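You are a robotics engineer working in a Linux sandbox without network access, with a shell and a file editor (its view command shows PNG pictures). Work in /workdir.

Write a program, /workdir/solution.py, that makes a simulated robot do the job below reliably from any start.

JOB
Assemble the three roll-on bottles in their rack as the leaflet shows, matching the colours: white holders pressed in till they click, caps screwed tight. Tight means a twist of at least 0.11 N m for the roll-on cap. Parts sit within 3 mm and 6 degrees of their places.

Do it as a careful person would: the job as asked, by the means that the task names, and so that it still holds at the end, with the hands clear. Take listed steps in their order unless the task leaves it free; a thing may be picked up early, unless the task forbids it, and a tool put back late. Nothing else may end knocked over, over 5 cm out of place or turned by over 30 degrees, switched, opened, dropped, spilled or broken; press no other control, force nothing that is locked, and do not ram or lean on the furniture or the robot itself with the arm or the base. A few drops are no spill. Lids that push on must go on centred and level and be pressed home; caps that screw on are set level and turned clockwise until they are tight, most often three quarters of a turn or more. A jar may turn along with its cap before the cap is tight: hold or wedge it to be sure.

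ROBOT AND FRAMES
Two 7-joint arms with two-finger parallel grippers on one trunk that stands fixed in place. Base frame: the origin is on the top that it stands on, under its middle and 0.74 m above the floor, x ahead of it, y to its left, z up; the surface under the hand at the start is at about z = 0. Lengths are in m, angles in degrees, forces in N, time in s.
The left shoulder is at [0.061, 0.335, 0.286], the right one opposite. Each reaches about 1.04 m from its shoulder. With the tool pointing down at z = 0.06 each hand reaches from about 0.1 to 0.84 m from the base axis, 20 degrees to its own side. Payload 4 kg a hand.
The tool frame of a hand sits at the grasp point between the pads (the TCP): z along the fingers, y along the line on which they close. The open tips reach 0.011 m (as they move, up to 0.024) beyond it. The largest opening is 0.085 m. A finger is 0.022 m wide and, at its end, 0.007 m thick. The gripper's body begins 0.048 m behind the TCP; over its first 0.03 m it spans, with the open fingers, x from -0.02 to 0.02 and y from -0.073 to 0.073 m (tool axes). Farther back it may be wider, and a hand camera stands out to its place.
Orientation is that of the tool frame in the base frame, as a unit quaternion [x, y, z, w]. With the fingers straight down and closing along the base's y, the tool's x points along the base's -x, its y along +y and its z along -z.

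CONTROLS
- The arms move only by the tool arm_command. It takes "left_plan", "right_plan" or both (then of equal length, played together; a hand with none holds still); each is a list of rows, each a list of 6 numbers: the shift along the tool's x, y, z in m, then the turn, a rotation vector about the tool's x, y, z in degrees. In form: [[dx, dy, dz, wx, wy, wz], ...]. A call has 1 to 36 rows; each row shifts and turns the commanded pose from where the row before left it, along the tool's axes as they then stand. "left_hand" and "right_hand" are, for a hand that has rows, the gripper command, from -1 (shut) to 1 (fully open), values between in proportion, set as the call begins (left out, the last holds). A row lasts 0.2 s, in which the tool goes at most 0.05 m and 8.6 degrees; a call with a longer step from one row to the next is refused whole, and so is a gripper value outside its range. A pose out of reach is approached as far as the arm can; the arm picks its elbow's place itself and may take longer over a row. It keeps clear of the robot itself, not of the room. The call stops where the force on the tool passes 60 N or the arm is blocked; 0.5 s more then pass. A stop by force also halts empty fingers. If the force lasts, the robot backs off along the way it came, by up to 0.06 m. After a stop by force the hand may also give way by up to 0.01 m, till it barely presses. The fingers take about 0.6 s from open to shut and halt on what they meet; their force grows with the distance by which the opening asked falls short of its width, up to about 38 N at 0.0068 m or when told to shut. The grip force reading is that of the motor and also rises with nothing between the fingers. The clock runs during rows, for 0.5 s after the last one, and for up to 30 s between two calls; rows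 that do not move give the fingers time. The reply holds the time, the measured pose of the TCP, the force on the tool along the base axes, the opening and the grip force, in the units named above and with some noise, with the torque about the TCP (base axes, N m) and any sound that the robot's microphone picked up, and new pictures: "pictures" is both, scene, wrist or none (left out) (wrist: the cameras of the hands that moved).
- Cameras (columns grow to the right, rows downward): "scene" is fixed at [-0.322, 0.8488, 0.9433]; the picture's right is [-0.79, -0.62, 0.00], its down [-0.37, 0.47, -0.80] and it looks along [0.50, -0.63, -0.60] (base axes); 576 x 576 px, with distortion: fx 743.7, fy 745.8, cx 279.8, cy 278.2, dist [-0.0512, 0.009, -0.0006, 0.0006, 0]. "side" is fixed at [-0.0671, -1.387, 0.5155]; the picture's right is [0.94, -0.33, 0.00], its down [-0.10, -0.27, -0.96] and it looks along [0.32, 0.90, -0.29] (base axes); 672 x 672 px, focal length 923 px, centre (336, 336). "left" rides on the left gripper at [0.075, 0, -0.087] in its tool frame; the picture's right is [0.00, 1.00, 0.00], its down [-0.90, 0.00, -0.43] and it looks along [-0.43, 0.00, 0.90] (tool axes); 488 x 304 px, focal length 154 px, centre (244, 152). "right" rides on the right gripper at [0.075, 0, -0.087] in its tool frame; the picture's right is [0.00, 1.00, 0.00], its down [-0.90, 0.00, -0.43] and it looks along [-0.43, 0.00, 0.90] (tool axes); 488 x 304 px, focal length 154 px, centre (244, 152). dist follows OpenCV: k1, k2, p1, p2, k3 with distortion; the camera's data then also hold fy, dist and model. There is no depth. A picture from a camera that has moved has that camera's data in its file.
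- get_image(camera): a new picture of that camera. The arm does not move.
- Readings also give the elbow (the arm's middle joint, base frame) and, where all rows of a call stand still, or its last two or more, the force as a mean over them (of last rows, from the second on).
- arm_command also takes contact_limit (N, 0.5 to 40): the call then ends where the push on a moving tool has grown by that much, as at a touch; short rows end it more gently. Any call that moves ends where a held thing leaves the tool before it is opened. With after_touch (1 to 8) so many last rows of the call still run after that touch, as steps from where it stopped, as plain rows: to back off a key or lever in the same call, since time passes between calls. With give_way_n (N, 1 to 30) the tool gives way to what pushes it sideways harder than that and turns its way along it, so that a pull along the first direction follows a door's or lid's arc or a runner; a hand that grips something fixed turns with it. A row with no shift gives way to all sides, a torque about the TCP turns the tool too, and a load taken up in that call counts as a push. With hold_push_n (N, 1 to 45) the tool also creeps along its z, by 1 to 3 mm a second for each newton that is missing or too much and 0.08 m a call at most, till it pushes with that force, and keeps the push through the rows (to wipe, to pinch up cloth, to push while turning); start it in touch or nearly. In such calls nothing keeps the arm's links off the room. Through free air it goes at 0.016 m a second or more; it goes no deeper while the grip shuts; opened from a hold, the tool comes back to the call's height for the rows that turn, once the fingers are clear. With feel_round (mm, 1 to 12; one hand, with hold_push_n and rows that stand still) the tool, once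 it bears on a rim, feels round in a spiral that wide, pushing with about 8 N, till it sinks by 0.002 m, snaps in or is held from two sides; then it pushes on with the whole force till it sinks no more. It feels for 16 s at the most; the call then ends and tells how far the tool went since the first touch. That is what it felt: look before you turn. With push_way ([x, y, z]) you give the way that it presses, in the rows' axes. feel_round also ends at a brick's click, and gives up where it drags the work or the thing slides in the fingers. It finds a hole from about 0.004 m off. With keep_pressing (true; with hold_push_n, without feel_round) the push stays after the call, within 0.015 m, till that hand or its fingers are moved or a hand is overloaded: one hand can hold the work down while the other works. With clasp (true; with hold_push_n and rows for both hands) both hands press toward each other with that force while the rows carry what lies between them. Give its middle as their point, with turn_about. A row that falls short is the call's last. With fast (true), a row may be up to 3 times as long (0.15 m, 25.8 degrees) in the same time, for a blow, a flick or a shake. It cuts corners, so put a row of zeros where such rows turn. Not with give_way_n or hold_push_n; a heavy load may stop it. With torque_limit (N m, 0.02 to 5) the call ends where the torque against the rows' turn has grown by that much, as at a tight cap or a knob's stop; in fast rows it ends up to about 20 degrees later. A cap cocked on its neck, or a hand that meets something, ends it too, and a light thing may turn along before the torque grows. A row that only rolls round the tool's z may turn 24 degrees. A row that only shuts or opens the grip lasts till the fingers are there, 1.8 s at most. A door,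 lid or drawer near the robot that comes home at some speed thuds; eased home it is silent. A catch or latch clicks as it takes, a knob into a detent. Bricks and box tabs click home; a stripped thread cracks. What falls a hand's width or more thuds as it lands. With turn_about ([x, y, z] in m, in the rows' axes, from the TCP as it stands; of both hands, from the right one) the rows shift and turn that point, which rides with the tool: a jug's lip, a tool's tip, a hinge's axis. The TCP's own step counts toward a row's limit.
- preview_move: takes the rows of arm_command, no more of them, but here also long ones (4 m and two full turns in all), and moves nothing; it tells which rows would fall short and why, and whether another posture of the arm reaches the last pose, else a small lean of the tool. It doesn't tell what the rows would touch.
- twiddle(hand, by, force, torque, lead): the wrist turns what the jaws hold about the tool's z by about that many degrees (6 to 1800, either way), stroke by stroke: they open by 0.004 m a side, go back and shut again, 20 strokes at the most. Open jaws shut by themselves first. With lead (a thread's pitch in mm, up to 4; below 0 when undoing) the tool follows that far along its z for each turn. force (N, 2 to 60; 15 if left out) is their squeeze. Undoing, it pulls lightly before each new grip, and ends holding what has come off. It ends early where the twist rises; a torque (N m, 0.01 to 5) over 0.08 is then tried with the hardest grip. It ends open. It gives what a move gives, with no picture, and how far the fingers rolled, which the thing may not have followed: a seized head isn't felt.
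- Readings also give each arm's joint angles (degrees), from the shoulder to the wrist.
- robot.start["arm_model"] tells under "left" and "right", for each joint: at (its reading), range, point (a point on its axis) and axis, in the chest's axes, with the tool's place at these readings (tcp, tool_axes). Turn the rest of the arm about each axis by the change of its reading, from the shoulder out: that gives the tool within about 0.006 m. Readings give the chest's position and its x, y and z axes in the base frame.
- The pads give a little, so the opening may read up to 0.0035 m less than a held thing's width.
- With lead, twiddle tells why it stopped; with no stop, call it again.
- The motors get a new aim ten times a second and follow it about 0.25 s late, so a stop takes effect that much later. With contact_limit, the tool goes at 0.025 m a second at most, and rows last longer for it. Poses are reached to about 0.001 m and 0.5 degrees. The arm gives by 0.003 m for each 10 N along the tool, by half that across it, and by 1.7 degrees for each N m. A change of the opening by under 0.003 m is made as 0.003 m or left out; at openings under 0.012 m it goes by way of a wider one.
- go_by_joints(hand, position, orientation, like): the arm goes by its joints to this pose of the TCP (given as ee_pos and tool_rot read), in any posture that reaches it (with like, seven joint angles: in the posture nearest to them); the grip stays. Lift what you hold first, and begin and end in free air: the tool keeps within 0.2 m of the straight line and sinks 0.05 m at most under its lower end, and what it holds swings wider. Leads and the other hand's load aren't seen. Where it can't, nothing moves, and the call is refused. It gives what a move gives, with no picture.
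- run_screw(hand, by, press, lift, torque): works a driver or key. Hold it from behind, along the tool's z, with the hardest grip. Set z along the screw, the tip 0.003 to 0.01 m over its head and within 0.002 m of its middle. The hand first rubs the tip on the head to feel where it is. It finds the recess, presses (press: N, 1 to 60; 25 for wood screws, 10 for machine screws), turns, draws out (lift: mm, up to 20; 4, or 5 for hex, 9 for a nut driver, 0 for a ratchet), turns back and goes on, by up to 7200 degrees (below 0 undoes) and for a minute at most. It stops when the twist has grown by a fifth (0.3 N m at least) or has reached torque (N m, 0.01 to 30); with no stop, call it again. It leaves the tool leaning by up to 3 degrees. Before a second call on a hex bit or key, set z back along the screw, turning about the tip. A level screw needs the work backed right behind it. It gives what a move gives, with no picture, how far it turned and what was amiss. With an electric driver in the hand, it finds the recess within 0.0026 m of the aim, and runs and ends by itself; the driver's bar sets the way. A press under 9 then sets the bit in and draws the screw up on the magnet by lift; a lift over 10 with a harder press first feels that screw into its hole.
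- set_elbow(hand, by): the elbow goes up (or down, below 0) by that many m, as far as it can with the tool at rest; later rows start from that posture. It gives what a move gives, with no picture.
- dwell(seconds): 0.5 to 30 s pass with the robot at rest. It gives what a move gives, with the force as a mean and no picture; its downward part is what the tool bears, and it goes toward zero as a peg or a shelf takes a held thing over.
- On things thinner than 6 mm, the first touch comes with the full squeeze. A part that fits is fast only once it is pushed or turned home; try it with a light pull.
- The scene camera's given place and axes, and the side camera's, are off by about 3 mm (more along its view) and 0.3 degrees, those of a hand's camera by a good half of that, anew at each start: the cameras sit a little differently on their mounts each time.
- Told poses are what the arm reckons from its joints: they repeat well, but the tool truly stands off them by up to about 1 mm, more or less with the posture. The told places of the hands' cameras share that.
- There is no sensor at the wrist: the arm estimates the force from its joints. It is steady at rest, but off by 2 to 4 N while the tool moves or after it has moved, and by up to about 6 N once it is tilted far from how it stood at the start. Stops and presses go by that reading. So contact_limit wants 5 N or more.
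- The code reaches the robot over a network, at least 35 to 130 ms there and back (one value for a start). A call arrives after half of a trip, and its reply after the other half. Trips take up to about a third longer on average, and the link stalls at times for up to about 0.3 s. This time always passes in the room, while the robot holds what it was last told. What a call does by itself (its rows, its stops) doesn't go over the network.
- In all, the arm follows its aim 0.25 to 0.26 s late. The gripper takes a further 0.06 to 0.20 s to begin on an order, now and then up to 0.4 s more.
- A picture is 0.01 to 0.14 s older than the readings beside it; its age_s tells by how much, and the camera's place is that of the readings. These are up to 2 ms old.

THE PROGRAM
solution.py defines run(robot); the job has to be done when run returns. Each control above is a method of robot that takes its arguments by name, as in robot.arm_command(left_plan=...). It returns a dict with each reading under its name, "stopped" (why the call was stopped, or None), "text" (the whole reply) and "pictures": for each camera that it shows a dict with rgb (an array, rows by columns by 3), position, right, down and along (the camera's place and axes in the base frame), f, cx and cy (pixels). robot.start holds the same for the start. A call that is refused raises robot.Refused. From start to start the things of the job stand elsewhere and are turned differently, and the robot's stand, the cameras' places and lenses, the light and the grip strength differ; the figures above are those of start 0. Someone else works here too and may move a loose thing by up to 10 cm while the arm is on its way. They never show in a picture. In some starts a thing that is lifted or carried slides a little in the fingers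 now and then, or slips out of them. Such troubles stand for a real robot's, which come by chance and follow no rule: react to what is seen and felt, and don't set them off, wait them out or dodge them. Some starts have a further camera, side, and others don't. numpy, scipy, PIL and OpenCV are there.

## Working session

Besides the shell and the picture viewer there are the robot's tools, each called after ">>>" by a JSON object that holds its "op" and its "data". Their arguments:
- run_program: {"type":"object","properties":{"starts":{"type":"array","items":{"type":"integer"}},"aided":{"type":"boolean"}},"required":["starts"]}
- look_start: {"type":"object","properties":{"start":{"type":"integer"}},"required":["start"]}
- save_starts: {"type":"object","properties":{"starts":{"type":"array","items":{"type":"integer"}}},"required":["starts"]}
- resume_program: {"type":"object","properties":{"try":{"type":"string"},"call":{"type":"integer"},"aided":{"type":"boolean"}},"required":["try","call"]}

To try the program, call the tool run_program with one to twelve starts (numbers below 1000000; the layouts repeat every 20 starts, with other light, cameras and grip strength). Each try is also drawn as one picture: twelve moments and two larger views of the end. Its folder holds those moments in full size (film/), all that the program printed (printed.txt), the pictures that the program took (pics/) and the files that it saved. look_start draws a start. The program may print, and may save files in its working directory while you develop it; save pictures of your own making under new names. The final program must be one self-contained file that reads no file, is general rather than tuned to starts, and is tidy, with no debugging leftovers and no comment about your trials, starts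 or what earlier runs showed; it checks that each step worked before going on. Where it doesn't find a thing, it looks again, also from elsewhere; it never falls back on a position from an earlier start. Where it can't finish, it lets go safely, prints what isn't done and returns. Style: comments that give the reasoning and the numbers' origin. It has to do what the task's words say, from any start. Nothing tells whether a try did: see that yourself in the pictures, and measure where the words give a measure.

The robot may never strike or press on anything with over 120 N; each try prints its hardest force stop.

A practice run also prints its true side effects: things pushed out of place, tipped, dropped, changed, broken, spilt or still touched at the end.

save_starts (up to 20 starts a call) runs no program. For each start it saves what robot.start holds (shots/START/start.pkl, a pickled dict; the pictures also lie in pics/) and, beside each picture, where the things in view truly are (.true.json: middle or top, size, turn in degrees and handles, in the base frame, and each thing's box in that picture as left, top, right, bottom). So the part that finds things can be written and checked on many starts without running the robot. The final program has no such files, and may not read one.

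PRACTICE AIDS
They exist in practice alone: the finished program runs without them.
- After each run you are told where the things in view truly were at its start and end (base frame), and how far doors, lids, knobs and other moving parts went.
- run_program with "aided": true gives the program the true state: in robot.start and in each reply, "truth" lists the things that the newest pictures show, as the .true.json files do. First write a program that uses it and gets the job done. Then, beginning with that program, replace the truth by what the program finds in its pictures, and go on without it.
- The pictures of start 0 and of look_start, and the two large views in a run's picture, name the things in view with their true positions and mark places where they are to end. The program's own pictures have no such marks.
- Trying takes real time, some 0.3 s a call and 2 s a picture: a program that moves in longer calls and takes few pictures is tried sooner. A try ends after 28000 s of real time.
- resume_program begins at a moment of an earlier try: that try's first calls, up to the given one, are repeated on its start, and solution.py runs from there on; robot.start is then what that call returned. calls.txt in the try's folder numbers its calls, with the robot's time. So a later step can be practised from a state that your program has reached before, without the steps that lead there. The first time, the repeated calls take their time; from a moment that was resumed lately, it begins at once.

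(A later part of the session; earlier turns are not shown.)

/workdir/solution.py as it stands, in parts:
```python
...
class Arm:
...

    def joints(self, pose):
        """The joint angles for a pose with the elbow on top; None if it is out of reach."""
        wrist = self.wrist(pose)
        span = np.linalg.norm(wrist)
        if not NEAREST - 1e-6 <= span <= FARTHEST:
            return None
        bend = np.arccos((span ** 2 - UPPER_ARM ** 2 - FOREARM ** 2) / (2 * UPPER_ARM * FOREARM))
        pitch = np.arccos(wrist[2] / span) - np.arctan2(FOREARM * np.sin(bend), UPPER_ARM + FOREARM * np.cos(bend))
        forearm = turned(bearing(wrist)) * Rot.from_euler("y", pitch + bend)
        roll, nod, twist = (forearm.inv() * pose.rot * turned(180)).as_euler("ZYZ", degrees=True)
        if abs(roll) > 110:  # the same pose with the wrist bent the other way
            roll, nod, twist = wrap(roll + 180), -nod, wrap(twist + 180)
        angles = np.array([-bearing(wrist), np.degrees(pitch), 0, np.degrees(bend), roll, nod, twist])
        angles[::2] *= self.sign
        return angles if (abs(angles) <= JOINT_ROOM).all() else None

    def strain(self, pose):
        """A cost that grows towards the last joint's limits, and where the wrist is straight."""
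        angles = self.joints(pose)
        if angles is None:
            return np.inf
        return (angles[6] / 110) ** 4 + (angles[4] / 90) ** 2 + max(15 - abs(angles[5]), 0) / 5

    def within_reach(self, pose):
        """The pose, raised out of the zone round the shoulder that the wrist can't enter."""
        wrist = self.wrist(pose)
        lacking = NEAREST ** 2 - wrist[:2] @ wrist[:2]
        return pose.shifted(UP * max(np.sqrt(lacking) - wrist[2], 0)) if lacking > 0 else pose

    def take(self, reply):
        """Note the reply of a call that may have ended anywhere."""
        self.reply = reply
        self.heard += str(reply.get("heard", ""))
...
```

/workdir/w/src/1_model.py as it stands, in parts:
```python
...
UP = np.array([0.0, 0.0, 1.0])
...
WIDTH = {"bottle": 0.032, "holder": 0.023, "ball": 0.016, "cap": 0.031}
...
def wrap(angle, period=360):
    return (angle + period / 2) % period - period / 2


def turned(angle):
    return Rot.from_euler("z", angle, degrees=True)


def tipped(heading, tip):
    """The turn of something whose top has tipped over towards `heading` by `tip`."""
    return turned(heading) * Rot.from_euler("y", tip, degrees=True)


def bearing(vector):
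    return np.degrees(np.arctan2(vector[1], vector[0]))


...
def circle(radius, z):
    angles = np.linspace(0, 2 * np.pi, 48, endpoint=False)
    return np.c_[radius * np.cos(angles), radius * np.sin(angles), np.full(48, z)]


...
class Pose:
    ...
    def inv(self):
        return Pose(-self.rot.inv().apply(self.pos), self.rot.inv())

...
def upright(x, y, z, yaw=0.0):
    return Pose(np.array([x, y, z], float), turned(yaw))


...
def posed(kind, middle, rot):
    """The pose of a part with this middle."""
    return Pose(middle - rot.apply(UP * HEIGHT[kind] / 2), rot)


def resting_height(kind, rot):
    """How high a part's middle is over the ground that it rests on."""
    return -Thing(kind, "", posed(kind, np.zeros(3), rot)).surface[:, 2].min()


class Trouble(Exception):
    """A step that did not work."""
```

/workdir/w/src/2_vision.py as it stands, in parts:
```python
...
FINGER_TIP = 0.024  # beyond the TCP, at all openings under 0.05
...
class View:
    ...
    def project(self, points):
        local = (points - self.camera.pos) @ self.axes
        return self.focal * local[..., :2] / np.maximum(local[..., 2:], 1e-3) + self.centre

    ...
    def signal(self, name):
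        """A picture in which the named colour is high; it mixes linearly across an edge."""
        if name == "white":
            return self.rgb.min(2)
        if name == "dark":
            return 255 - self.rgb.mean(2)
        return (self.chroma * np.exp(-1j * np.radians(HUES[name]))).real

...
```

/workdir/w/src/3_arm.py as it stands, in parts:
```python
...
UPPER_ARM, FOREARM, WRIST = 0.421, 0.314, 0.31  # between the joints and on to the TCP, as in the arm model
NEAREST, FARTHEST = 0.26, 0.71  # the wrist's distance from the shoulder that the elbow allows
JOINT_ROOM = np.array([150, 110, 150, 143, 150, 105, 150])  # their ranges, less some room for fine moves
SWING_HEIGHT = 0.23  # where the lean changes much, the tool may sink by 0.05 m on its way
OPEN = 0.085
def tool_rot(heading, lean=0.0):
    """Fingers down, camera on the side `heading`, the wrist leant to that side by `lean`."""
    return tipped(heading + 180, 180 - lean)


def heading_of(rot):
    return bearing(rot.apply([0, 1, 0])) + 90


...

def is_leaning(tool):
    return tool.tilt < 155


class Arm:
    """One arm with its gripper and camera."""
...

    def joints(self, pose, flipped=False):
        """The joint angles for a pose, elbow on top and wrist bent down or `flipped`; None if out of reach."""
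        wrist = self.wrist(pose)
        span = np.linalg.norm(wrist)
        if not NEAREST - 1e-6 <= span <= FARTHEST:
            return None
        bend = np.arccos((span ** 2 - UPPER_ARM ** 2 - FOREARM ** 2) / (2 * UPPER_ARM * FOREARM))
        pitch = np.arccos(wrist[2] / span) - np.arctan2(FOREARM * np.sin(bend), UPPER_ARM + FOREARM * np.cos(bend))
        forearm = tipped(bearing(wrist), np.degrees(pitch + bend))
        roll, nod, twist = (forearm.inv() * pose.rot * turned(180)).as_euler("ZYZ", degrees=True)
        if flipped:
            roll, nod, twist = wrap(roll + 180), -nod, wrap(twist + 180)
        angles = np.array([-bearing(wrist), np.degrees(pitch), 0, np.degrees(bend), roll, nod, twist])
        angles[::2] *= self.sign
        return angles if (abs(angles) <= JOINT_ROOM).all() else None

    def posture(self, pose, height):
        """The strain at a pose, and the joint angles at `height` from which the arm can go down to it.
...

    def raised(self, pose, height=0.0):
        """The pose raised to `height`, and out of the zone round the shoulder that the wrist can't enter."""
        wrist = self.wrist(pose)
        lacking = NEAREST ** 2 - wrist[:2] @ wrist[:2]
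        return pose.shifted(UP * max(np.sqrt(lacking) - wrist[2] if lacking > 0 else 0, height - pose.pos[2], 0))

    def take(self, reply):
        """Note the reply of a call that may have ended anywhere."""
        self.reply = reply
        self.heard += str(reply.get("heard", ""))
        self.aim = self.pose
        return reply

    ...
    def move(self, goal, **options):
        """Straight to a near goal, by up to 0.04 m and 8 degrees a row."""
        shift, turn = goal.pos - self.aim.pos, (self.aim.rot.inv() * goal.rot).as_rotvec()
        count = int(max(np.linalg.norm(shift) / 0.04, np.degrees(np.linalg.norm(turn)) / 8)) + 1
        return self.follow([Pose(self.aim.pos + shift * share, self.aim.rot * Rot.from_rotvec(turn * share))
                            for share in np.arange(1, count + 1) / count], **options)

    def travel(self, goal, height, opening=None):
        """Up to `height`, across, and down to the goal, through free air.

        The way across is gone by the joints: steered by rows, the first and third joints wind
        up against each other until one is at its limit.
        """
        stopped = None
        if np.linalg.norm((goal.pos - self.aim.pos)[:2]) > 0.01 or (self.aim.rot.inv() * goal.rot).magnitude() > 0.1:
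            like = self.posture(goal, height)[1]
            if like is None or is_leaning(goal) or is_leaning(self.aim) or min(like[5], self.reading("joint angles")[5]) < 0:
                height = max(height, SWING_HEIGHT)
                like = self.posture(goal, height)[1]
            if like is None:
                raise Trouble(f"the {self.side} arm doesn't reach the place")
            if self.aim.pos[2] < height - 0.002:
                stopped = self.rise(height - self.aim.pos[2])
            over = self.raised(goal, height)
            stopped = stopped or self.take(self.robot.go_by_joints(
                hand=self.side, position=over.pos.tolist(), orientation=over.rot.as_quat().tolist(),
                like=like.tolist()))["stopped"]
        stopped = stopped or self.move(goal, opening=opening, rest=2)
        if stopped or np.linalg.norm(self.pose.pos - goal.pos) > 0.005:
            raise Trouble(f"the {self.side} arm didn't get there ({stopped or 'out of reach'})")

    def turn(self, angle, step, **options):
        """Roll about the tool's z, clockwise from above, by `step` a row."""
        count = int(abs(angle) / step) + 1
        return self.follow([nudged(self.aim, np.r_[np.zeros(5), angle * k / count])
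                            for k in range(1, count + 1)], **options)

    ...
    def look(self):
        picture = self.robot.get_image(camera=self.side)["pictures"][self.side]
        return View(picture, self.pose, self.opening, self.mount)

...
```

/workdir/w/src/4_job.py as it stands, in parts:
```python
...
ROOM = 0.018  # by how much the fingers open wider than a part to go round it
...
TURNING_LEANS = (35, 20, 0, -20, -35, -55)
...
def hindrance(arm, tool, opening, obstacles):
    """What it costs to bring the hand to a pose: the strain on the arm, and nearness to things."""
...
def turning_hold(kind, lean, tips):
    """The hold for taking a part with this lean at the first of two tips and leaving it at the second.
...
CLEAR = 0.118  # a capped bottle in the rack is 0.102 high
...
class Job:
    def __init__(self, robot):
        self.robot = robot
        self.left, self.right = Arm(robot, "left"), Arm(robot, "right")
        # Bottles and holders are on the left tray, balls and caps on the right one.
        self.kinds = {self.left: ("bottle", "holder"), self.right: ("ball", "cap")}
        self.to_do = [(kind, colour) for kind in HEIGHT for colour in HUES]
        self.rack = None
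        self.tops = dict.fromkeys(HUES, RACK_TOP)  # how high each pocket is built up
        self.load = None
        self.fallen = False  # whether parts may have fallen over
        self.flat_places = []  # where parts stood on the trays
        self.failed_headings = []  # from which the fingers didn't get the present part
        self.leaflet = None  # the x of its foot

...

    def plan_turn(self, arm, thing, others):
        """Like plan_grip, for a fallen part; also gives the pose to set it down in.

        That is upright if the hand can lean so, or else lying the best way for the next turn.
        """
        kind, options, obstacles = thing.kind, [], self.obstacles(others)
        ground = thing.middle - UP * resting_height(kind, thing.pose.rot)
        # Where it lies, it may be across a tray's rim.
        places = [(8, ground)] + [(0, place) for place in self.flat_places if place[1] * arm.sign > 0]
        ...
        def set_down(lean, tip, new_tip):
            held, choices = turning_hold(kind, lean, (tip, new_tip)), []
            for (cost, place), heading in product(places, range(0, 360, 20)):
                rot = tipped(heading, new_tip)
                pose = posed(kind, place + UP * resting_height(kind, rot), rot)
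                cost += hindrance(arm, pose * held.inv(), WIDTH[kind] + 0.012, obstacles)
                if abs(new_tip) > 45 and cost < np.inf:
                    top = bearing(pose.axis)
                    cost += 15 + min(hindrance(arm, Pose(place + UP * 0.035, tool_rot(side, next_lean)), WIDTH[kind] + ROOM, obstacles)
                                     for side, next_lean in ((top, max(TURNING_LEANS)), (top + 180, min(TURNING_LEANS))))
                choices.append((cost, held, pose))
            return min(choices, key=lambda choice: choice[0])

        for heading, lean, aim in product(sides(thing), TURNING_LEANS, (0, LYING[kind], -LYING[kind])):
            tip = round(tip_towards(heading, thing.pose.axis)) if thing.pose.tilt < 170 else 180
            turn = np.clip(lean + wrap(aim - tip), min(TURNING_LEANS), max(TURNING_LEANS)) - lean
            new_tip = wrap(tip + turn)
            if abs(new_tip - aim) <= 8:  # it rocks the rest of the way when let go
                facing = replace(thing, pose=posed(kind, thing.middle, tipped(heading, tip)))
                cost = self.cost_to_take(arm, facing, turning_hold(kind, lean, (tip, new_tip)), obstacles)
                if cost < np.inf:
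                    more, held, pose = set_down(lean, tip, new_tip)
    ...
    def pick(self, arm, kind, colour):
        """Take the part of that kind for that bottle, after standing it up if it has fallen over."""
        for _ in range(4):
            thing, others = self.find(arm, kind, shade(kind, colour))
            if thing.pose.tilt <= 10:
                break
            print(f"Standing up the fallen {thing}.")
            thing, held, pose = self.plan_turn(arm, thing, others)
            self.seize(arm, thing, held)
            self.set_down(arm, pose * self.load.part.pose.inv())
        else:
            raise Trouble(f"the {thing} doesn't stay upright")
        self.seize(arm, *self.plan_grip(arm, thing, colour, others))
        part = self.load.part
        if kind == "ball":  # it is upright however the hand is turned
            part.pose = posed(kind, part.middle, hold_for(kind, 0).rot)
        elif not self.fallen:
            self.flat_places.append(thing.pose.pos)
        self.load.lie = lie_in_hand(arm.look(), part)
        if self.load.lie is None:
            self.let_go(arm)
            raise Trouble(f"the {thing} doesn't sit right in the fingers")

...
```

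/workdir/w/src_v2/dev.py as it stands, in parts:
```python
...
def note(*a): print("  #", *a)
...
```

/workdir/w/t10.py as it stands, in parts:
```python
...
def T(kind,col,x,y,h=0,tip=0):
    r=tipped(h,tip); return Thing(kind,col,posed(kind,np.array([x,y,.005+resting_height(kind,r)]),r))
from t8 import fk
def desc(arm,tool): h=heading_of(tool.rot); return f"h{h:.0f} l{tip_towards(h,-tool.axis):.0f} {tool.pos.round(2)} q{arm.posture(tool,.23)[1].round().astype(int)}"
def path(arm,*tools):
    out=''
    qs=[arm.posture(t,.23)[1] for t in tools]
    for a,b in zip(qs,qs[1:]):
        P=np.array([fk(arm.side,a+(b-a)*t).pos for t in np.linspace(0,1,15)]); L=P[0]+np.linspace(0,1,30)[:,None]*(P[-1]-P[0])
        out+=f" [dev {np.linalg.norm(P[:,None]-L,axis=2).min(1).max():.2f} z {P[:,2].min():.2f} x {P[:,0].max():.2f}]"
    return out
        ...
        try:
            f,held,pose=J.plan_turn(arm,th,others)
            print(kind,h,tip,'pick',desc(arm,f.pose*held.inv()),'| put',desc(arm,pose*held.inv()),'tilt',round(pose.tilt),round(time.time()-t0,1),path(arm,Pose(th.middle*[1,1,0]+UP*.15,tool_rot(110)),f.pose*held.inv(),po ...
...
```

```bash
cd /workdir/w; python3 - <<'E'
p='src/3_arm.py'; s=open(p).read()
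a=s.index('    def joints(self'); b=s.index('    def raised(self')
s=s[:a]+'''    def joints(self, pose):
        """The joint angles for a pose with the elbow on top; None if it is out of reach."""
        wrist = self.wrist(pose)
        span = np.linalg.norm(wrist)
        if not NEAREST - 1e-6 <= span <= FARTHEST:
            return None
        bend = np.arccos((span ** 2 - UPPER_ARM ** 2 - FOREARM ** 2) / (2 * UPPER_ARM * FOREARM))
        pitch = np.arccos(wrist[2] / span) - np.arctan2(FOREARM * np.sin(bend), UPPER_ARM + FOREARM * np.cos(bend))
        forearm = tipped(bearing(wrist), np.degrees(pitch + bend))
        roll, nod, twist = (forearm.inv() * pose.rot * turned(180)).as_euler("ZYZ", degrees=True)
        if abs(roll) > 130:  # the same pose with the wrist bent the other way
            roll, nod, twist = wrap(roll + 180), -nod, wrap(twist + 180)
        angles = np.array([-bearing(wrist), np.degrees(pitch), 0, np.degrees(bend), roll, nod, twist])
        angles[::2] *= self.sign
        return angles if (abs(angles) <= JOINT_ROOM).all() else None

    def strain(self, pose):
        """A cost that grows towards the wrist's limits and where it is straight; infinite out of reach."""
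        way = [self.joints(stage) for stage in [pose] + self.way_out(pose, 0.18)]
        if any(angles is None for angles in way) or abs(np.diff(way, axis=0)).max() > 90:
            return np.inf
        roll, nod, twist = way[0][4:]
        return (twist / 110) ** 4 + (roll / 60) ** 2 + max(15 - abs(nod), 0) / 5

    def way_out(self, pose, height):
        """From a pose straight up to `height`; a hand that leans much goes higher, and then upright."""
        if pose.tilt > 155:
            return [self.raised(pose, height)]
        high = self.raised(pose, max(height, SWING_HEIGHT))
        return [high, self.raised(Pose(high.pos, tool_rot(heading_of(pose.rot))))]

'''+s[b:]
s=s.replace('''def is_leaning(tool):
    return tool.tilt < 155


''','')
s=s.replace("SWING_HEIGHT = 0.23  # where the lean changes much, the tool may sink by 0.05 m on its way","SWING_HEIGHT = 0.21  # while its lean changes, the tool may sink by 0.05 m")
a=s.index('    def travel(self'); b=s.index('    def turn(self')
s=s[:a]+'''    def swing(self, pose):
        """Go to a pose by the joints; gives why the arm stopped, or None.

        Steered by rows over long ways, the first and third joints wind up against each other
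        until one is at its limit.
        """
        like = self.joints(pose)
        if like is None:
            return "out of reach"
        return self.take(self.robot.go_by_joints(hand=self.side, position=pose.pos.tolist(),
                                                 orientation=pose.rot.as_quat().tolist(), like=like.tolist()))["stopped"]

    def travel(self, goal, height, opening=None):
        """Up to `height`, across, and down to the goal, through free air."""
        stopped = None
        if np.linalg.norm((goal.pos - self.aim.pos)[:2]) > 0.01 or (self.aim.rot.inv() * goal.rot).magnitude() > 0.1:
            up, *across = self.way_out(self.aim, height) + self.way_out(goal, height)[::-1]
            if up.pos[2] > self.aim.pos[2] + 0.002:
                stopped = self.move(up)
            for pose in across:
                stopped = stopped or self.swing(pose)
        stopped = stopped or self.move(goal, opening=opening, rest=2)
        if stopped or np.linalg.norm(self.pose.pos - goal.pos) > 0.005:
            raise Trouble(f"the {self.side} arm didn't get there ({stopped or 'out of reach'})")

'''+s[b:]
open(p,'w').write(s)

p='src/4_job.py'; s=open(p).read()
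a=s.index('    def plan_turn(self'); b=s.index('        @cache')
s=s[:a]+'''    def bare_places(self, arm):
        """Free, flat places between the trays; only so far from the shoulder can the hand lean back."""
        arm.travel(Pose(np.array([0.42, 0.02, 0.27]), tool_rot(0)), CLEAR + FINGER_TIP, 0.04)
        view = arm.look()
        light = cv2.GaussianBlur(view.signal("white"), (0, 0), 0.7)
        disc = np.vstack([circle(radius, 0) for radius in np.arange(0.003, 0.045, 0.003)])
        places = []
        for x, y in product(np.arange(0.38, 0.55, 0.02), np.arange(-0.14, 0.2, 0.02)):
            values = map_coordinates(light, view.project(disc + [x, y, 0]).T[::-1], order=1)
            # A tray's rim is under half as light as the table; shadows are paler than that.
            places.append((values.min() / max(values.max(), 1), np.array([x, y, 0.0])))
        evenest = max(evenness for evenness, _ in places)
        note("bare", evenest, sum(evenness > min(0.75, evenest - 0.05) for evenness, _ in places))
        return [place for evenness, place in places if evenness > min(0.75, evenest - 0.05)
                and 0.46 < np.linalg.norm((place - arm.shoulder)[:2]) < 0.56][::2]

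    def plan_turn(self, arm, thing, others, places):
        """Like plan_grip, for a fallen part; also gives the pose to set it down in.

        That is upright if the hand can lean so, or else lying the best way for the next turn.
        """
        kind, options, obstacles = thing.kind, [], self.obstacles(others)

'''+s[b:]
a=s.index('            held, choices = turning_hold'); b=s.index('        for heading, lean, aim in')
s=s[:a]+'''            held = turning_hold(kind, lean, (tip, new_tip))
            choices = [(np.inf, held, None)]
            for place, turn in product(places, (0, -15, 15, -30, 30, -60, 60)):
                rot = tipped(bearing(place - arm.shoulder) + turn, new_tip)
                pose = posed(kind, place + UP * resting_height(kind, rot), rot)
                cost = hindrance(arm, pose * held.inv(), WIDTH[kind] + 0.012, obstacles)
                if abs(new_tip) > 45 and cost < np.inf:
                    next_hold = turning_hold(kind, TURNING_LEANS[0 if new_tip > 0 else -1], (new_tip, 0))
                    cost += 15 + hindrance(arm, pose * next_hold.inv(), WIDTH[kind] + ROOM, obstacles)
                choices.append((cost, held, pose))
            return min(choices, key=lambda choice: choice[0])

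'''+s[b:]
s=s.replace("        self.flat_places = []  # where parts stood on the trays\n","")
s=s.replace('''        elif not self.fallen:
            self.flat_places.append(thing.pose.pos)
''','')
s=s.replace("self.plan_turn(arm, thing, others)","self.plan_turn(arm, thing, others, self.bare_places(arm))")
open(p,'w').write(s)
p='t10.py'; s=open(p).read()
s=s.replace("arm.posture(tool,.23)[1]","arm.joints(tool)").replace("qs=[arm.posture(t,.23)[1] for t in tools]","qs=[arm.joints(p) for p in arm.way_out(tools[1],.18)+arm.way_out(tools[2],.18)[::-1]]")
s=s.replace("J.plan_turn(arm,th,others)","J.plan_turn(arm,th,others,[np.array([x,y,0]) for x in np.arange(.38,.55,.02) for y in (0,.02) if .46<np.hypot(x-.06,y-.33*arm.sign)<.56][::2])")
open(p,'w').write(s)
E
python3 t10.py 2>&1 | paste - - | sed 's/  */ /g' | cut -c1-260
```

```text
 # plan 19.6	bottle 0 90 pick h0 l0 [0.36 0.33 0.04] q[ 0 30 0 133 0 17 0] | put h256 l-0 [0.4 0. 0.04] q[ 44 42 0 100 0 37 60] tilt 90 0.1 [dev 0.04 z 0.18 x 0.42]
 # plan 17.9	bottle 60 90 pick h60 l0 [0.36 0.33 0.04] q[ 0 30 0 133 0 17 -60] | put h256 l-0 [0.4 0. 0.04] q[ 44 42 0 100 0 37 60] tilt 90 0.2 [dev 0.04 z 0.18 x 0.42]
 # plan 19.3	bottle 120 90 pick h120 l0 [0.36 0.33 0.04] q[ 0 30 0 133 0 17 -120] | put h256 l-0 [0.4 0. 0.04] q[ 44 42 0 100 0 37 60] tilt 90 0.2 [dev 0.04 z 0.18 x 0.42]
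 # plan inf	bottle 180 90 the pink bottle is out of reach
 # plan 19.3	bottle 240 90 pick h240 l0 [0.36 0.33 0.04] q[ 0 30 0 133 0 17 120] | put h256 l-0 [0.4 0. 0.04] q[ 44 42 0 100 0 37 60] tilt 90 0.2 [dev 0.04 z 0.18 x 0.42]
 # plan 17.9	bottle 300 90 pick h-60 l-0 [0.36 0.33 0.04] q[ 0 30 0 133 0 17 60] | put h256 l-0 [0.4 0. 0.04] q[ 44 42 0 100 0 37 60] tilt 90 0.2 [dev 0.04 z 0.18 x 0.42]
 # plan inf	bottle 0 180 the pink bottle is out of reach
 # plan 18.7	bottle 30 106 pick h30 l-0 [0.36 0.33 0.05] q[ 0 29 0 133 0 18 -30] | put h256 l-16 [0.4 0.01 0.04] q[ 34 41 0 109 -32 29 99] tilt 90 0.1 [dev 0.03 z 0.18 x 0.42]
 # plan 0.4	holder 0 70 pick h0 l20 [0.28 0.31 0.04] q[ 4 35 0 129 -2 35 -2] | put h-38 l-50 [0.47 0.01 0.03] q[ 38 54 0 137 0 -61 0] tilt 0 0.1 [dev 0.05 z 0.18 x 0.47] [dev 0.04 z 0.17 x 0.49]
 # plan 0.7	holder 60 70 pick h60 l20 [0.28 0.32 0.04] q[-17 34 0 138 -31 27 -13] | put h-38 l-50 [0.47 0.01 0.03] q[ 38 54 0 137 0 -61 0] tilt 0 0.1 [dev 0.07 z 0.18 x 0.47] [dev 0.04 z 0.17 x 0.49]
 # plan inf	holder 120 70 the pink holder is out of reach
 # plan inf	holder 180 70 the pink holder is out of reach
 # plan inf	holder 240 70 the pink holder is out of reach
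 # plan 0.6	holder 300 70 pick h-60 l20 [0.28 0.3 0.04] q[ 24 34 0 135 24 29 13] | put h-38 l-50 [0.47 0.01 0.03] q[ 38 54 0 137 0 -61 0] tilt 0 0.1 [dev 0.02 z 0.18 x 0.47] [dev 0.04 z 0.17 x 0.49]
 # plan inf	holder 0 180 the pink holder is out of reach
 # plan 19.2	holder 30 106 pick h30 l35 [0.28 0.32 0.03] q[-11 44 0 119 -14 51 -7] | put h256 l-1 [ 0.4 -0. 0.03] q[ 44 43 0 101 -1 36 62] tilt 70 0.1 [dev 0.01 z 0.21 x 0.28] [dev 0.05 z 0.18 x 0.40]
 # plan 34.4	cap 0 90 pick h0 l0 [ 0.4 -0.34 0.04] q[ -2 32 0 126 0 22 2] | put h108 l0 [0.38 0.02 0.04] q[ 48 43 0 100 0 37 60] tilt 90 0.1 [dev 0.05 z 0.18 x 0.44]
 # plan 25.2	cap 60 90 pick h60 l-20 [ 0.4 -0.35 0.04] q[-21 34 0 133 -65 22 144] | put h104 l-20 [0.42 0.01 0.03] q[ 32 43 0 105 -38 32 106] tilt 90 0.2 [dev 0.05 z 0.18 x 0.46]
 # plan 19.2	cap 120 90 pick h120 l35 [ 0.39 -0.33 0.04] q[ 33 41 0 137 84 35 4] | put h108 l35 [0.38 0.03 0.03] q[64 60 0 73 24 75 32] tilt 90 0.2 [dev 0.03 z 0.20 x 0.39] [dev 0.05 z 0.21 x 0.43] [dev 0.01 z 0.20 x 0.37]
 # plan inf	cap 180 90 the pink cap is out of reach
 # plan 21.2	cap 240 90 pick h240 l20 [ 0.4 -0.35 0.04] q[-21 34 0 133 -65 22 -36] | put h104 l20 [0.42 0.03 0.03] q[54 53 0 79 17 62 40] tilt 90 0.2 [dev 0.04 z 0.17 x 0.45]
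 # plan 25.6	cap 300 90 pick h-60 l-20 [ 0.4 -0.33 0.04] q[ 17 33 0 135 70 21 -145] | put h104 l-20 [0.42 0.01 0.03] q[ 32 43 0 105 -38 32 106] tilt 90 0.2 [dev 0.02 z 0.17 x 0.42]
 # plan inf	cap 0 180 the pink cap is out of reach
 # plan 24.5	cap 30 106 pick h30 l-0 [ 0.4 -0.34 0.04] q[ -2 32 0 126 0 22 32] | put h103 l-16 [0.44 0.01 0.03] q[ 33 44 0 100 -28 33 93] tilt 90 0.1 [dev 0.04 z 0.18 x 0.46]
```

```bash
cd /workdir/w; python3 - <<'E'
p='src/3_arm.py'; s=open(p).read()
s=s.replace("abs(np.diff(way, axis=0)).max() > 90","abs(np.diff(way, axis=0))[:, ::2].max() > 90")
open(p,'w').write(s)
p='src/4_job.py'; s=open(p).read()
s=s.replace("(0, -15, 15, -30, 30, -60, 60)","(0, -15, 15, -45, 45, -90, 90, -130, 130)")
s=s.replace('''                    next_hold = turning_hold(kind, TURNING_LEANS[0 if new_tip > 0 else -1], (new_tip, 0))
                    cost += 15 + hindrance(arm, pose * next_hold.inv(), WIDTH[kind] + ROOM, obstacles)
''','''                    next_tool = Pose(place + UP * 0.035, tool_rot(bearing(pose.axis), max(TURNING_LEANS)))
                    cost += 15 + min(hindrance(arm, next_tool, WIDTH[kind] + ROOM, obstacles), 15)
''')
open(p,'w').write(s)
E
python3 t10.py 2>&1 | paste - - | sed 's/  */ /g' | cut -c1-260
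```

```text
 # plan 17.6	bottle 0 90 pick h0 l0 [0.36 0.33 0.04] q[ 0 30 0 133 0 17 0] | put h-89 l0 [ 0.4 -0. 0.04] q[ 44 42 0 100 0 37 45] tilt 90 0.1 [dev 0.04 z 0.18 x 0.42]
 # plan 16.0	bottle 60 90 pick h60 l0 [0.36 0.33 0.04] q[ 0 30 0 133 0 17 -60] | put h-89 l0 [ 0.4 -0. 0.04] q[ 44 42 0 100 0 37 45] tilt 90 0.2 [dev 0.04 z 0.18 x 0.42]
 # plan 16.0	bottle 120 90 pick h-60 l0 [0.36 0.33 0.04] q[ 0 30 0 133 0 17 60] | put h226 l0 [ 0.4 -0. 0.04] q[ 44 42 0 100 0 37 90] tilt 90 0.2 [dev 0.04 z 0.18 x 0.42]
 # plan 17.7	bottle 180 90 pick h-0 l0 [0.36 0.33 0.04] q[ 0 30 0 133 0 17 0] | put h226 l0 [ 0.4 -0. 0.04] q[ 44 42 0 100 0 37 90] tilt 90 0.1 [dev 0.04 z 0.18 x 0.42]
 # plan 8.7	bottle 240 90 pick h240 l35 [0.36 0.32 0.04] q[ 38 41 0 141 85 35 -4] | put h-38 l-55 [0.47 0.01 0.04] q[ 38 55 0 140 0 -70 0] tilt 0 0.2 [dev 0.03 z 0.20 x 0.36] [dev 0.04 z 0.21 x 0.47] [dev 0.06 z 0.16 x 0.49]
 # plan 16.0	bottle 300 90 pick h-60 l-0 [0.36 0.33 0.04] q[ 0 30 0 133 0 17 60] | put h-89 l0 [ 0.4 -0. 0.04] q[ 44 42 0 100 0 37 45] tilt 90 0.2 [dev 0.04 z 0.18 x 0.42]
 # plan 24.8	bottle 0 180 pick h90 l35 [0.36 0.34 0.06] q[-32 39 0 125 -43 45 -19] | put h47 l-55 [ 0.41 -0.01 0.03] q[ 71 65 0 81 48 75 -150] tilt 90 0.0 [dev 0.02 z 0.20 x 0.36] [dev 0.05 z 0.21 x 0.44] [dev 0.04 z 0.18 x 0.41]
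 # plan 16.6	bottle 30 106 pick h30 l-0 [0.36 0.33 0.05] q[ 0 29 0 133 0 18 -30] | put h-89 l-16 [0.4 0.01 0.04] q[ 35 40 0 113 -36 22 87] tilt 90 0.1 [dev 0.03 z 0.18 x 0.42]
 # plan 0.4	holder 0 70 pick h0 l20 [0.28 0.31 0.04] q[ 4 35 0 129 -2 35 -2] | put h-38 l-50 [0.47 0.01 0.03] q[ 38 54 0 137 0 -61 0] tilt 0 0.1 [dev 0.05 z 0.18 x 0.47] [dev 0.04 z 0.17 x 0.49]
 # plan 0.7	holder 60 70 pick h60 l20 [0.28 0.32 0.04] q[-17 34 0 138 -31 27 -13] | put h-38 l-50 [0.47 0.01 0.03] q[ 38 54 0 137 0 -61 0] tilt 0 0.1 [dev 0.07 z 0.18 x 0.47] [dev 0.04 z 0.17 x 0.49]
 # plan 16.3	holder 120 70 pick h-60 l20 [0.27 0.3 0.04] q[ 24 34 0 136 24 29 13] | put h226 l20 [ 0.39 -0.01 0.03] q[58 46 0 98 29 44 54] tilt 70 0.1 [dev 0.04 z 0.18 x 0.39]
 # plan 16.2	holder 180 70 pick h-0 l20 [0.28 0.31 0.04] q[ 4 35 0 130 -2 35 -2] | put h226 l20 [ 0.39 -0.01 0.03] q[58 46 0 98 29 44 54] tilt 70 0.1 [dev 0.06 z 0.18 x 0.40]
 # plan 16.4	holder 240 70 pick h60 l20 [0.27 0.32 0.04] q[-16 34 0 138 -32 27 -13] | put h226 l20 [ 0.39 -0.01 0.03] q[58 46 0 98 29 44 54] tilt 70 0.1 [dev 0.06 z 0.17 x 0.40]
 # plan 0.6	holder 300 70 pick h-60 l20 [0.28 0.3 0.04] q[ 24 34 0 135 24 29 13] | put h-38 l-50 [0.47 0.01 0.03] q[ 38 54 0 137 0 -61 0] tilt 0 0.1 [dev 0.02 z 0.18 x 0.47] [dev 0.04 z 0.17 x 0.49]
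 # plan inf	holder 0 180 the pink holder is out of reach
 # plan 16.6	holder 30 106 pick h30 l35 [0.28 0.32 0.03] q[-11 44 0 119 -14 51 -7] | put h-89 l-1 [ 0.4 -0. 0.03] q[ 44 43 0 101 -1 35 46] tilt 70 0.1 [dev 0.01 z 0.21 x 0.28] [dev 0.05 z 0.18 x 0.40]
 # plan 34.2	cap 0 90 pick h0 l0 [ 0.4 -0.34 0.04] q[ -2 32 0 126 0 22 2] | put h3 l0 [0.38 0.02 0.04] q[ 48 43 0 100 0 37 -45] tilt 90 0.1 [dev 0.05 z 0.18 x 0.44]
 # plan 21.8	cap 60 90 pick h240 l20 [ 0.4 -0.35 0.04] q[-21 34 0 133 -65 22 -36] | put h-84 l20 [0.4 0.01 0.03] q[ 34 41 0 111 -46 25 -77] tilt 90 0.2 [dev 0.05 z 0.18 x 0.44]
 # plan 6.6	cap 120 90 pick h120 l35 [ 0.4 -0.33 0.04] q[ 32 41 0 137 85 35 4] | put h26 l-55 [0.45 0.01 0.03] q[ 56 58 0 136 -26 -68 -7] tilt 0 0.2 [dev 0.03 z 0.20 x 0.40] [dev 0.04 z 0.21 x 0.47] [dev 0.12 z 0.17 x 0.45]
 # plan 35.0	cap 180 90 pick h-0 l0 [ 0.4 -0.34 0.04] q[ -2 32 0 126 0 22 2] | put h-42 l0 [0.38 0.02 0.04] q[ 48 43 0 100 0 37 -90] tilt 90 0.1 [dev 0.05 z 0.18 x 0.44]
 # plan 12.0	cap 240 90 pick h240 l35 [ 0.4 -0.35 0.04] q[-35 41 0 135 -79 36 -7] | put h26 l-55 [0.45 0.01 0.03] q[ 56 58 0 136 -26 -68 -7] tilt 0 0.2 [dev 0.03 z 0.20 x 0.40] [dev 0.05 z 0.21 x 0.47] [dev 0.12 z 0.17 x 0.45]
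 # plan 20.8	cap 300 90 pick h120 l35 [ 0.39 -0.33 0.04] q[ 33 41 0 137 84 35 4] | put h-84 l35 [0.4 0.01 0.03] q[ 24 45 0 117 -82 33 -32] tilt 90 0.2 [dev 0.03 z 0.20 x 0.39] [dev 0.04 z 0.21 x 0.44] [dev 0.03 z 0.20 x 0.40]
 # plan 35.1	cap 0 180 pick h120 l35 [ 0.4 -0.33 0.04] q[ 32 40 0 137 84 35 5] | put h43 l-55 [0.43 0.01 0.03] q[ 43 60 0 142 0 -77 0] tilt 90 0.0 [dev 0.03 z 0.20 x 0.40] [dev 0.04 z 0.21 x 0.45] [dev 0.06 z 0.16 x 0.45]
 # plan 19.2	cap 30 106 pick h210 l0 [ 0.4 -0.34 0.04] q[ -2 32 0 126 0 22 -148] | put h-82 l16 [0.38 0.01 0.03] q[ 38 40 0 111 -35 24 -89] tilt 90 0.1 [dev 0.04 z 0.18 x 0.43]
```

```bash
cd /workdir/w; ls; cat build.sh; cat sumlog.sh; wc -l src/*
```

```text
base.py
build.sh
lib.py
m_left.png
m_right.png
m_scene_0.png
m_scene_12.png
m_scene_18.png
m_scene_6.png
m_side_0.png
m_side_12.png
m_side_18.png
m_side_6.png
meas.py
meas2.py
mont.py
mont.txt
sheet.py
src
src_v1
src_v2
sumlog.sh
t1.py
t10.py
t2.py
t3.py
t4.py
t5.py
t6.py
t7.py
t8.py
t9.py
vis0.py
z.png
z.py
z2.png
#!/bin/bash
cd /workdir/w/src; cat [0-9]*.py > /workdir/solution.py
[ -n "$1" ] && for f in "$@"; do cat $f.py >> /workdir/solution.py; done
python3 -m py_compile /workdir/solution.py && rm -rf /workdir/__pycache__
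#!/bin/bash
# brief log of a try
grep -E "^  # (=====|close|in hand|foot|pressed|twist|at seat|calib)|Trying|Not done|Traceback|Error|heard|rolled|^real|  @" /workdir/runs/$1/printed.txt | sed 's/np.float64//g' | cut -c1-${2:-170}
  195 src/1_model.py
  356 src/2_vision.py
  166 src/3_arm.py
  623 src/4_job.py
   45 src/dev.py
   38 src/exp.py
 1423 total
```

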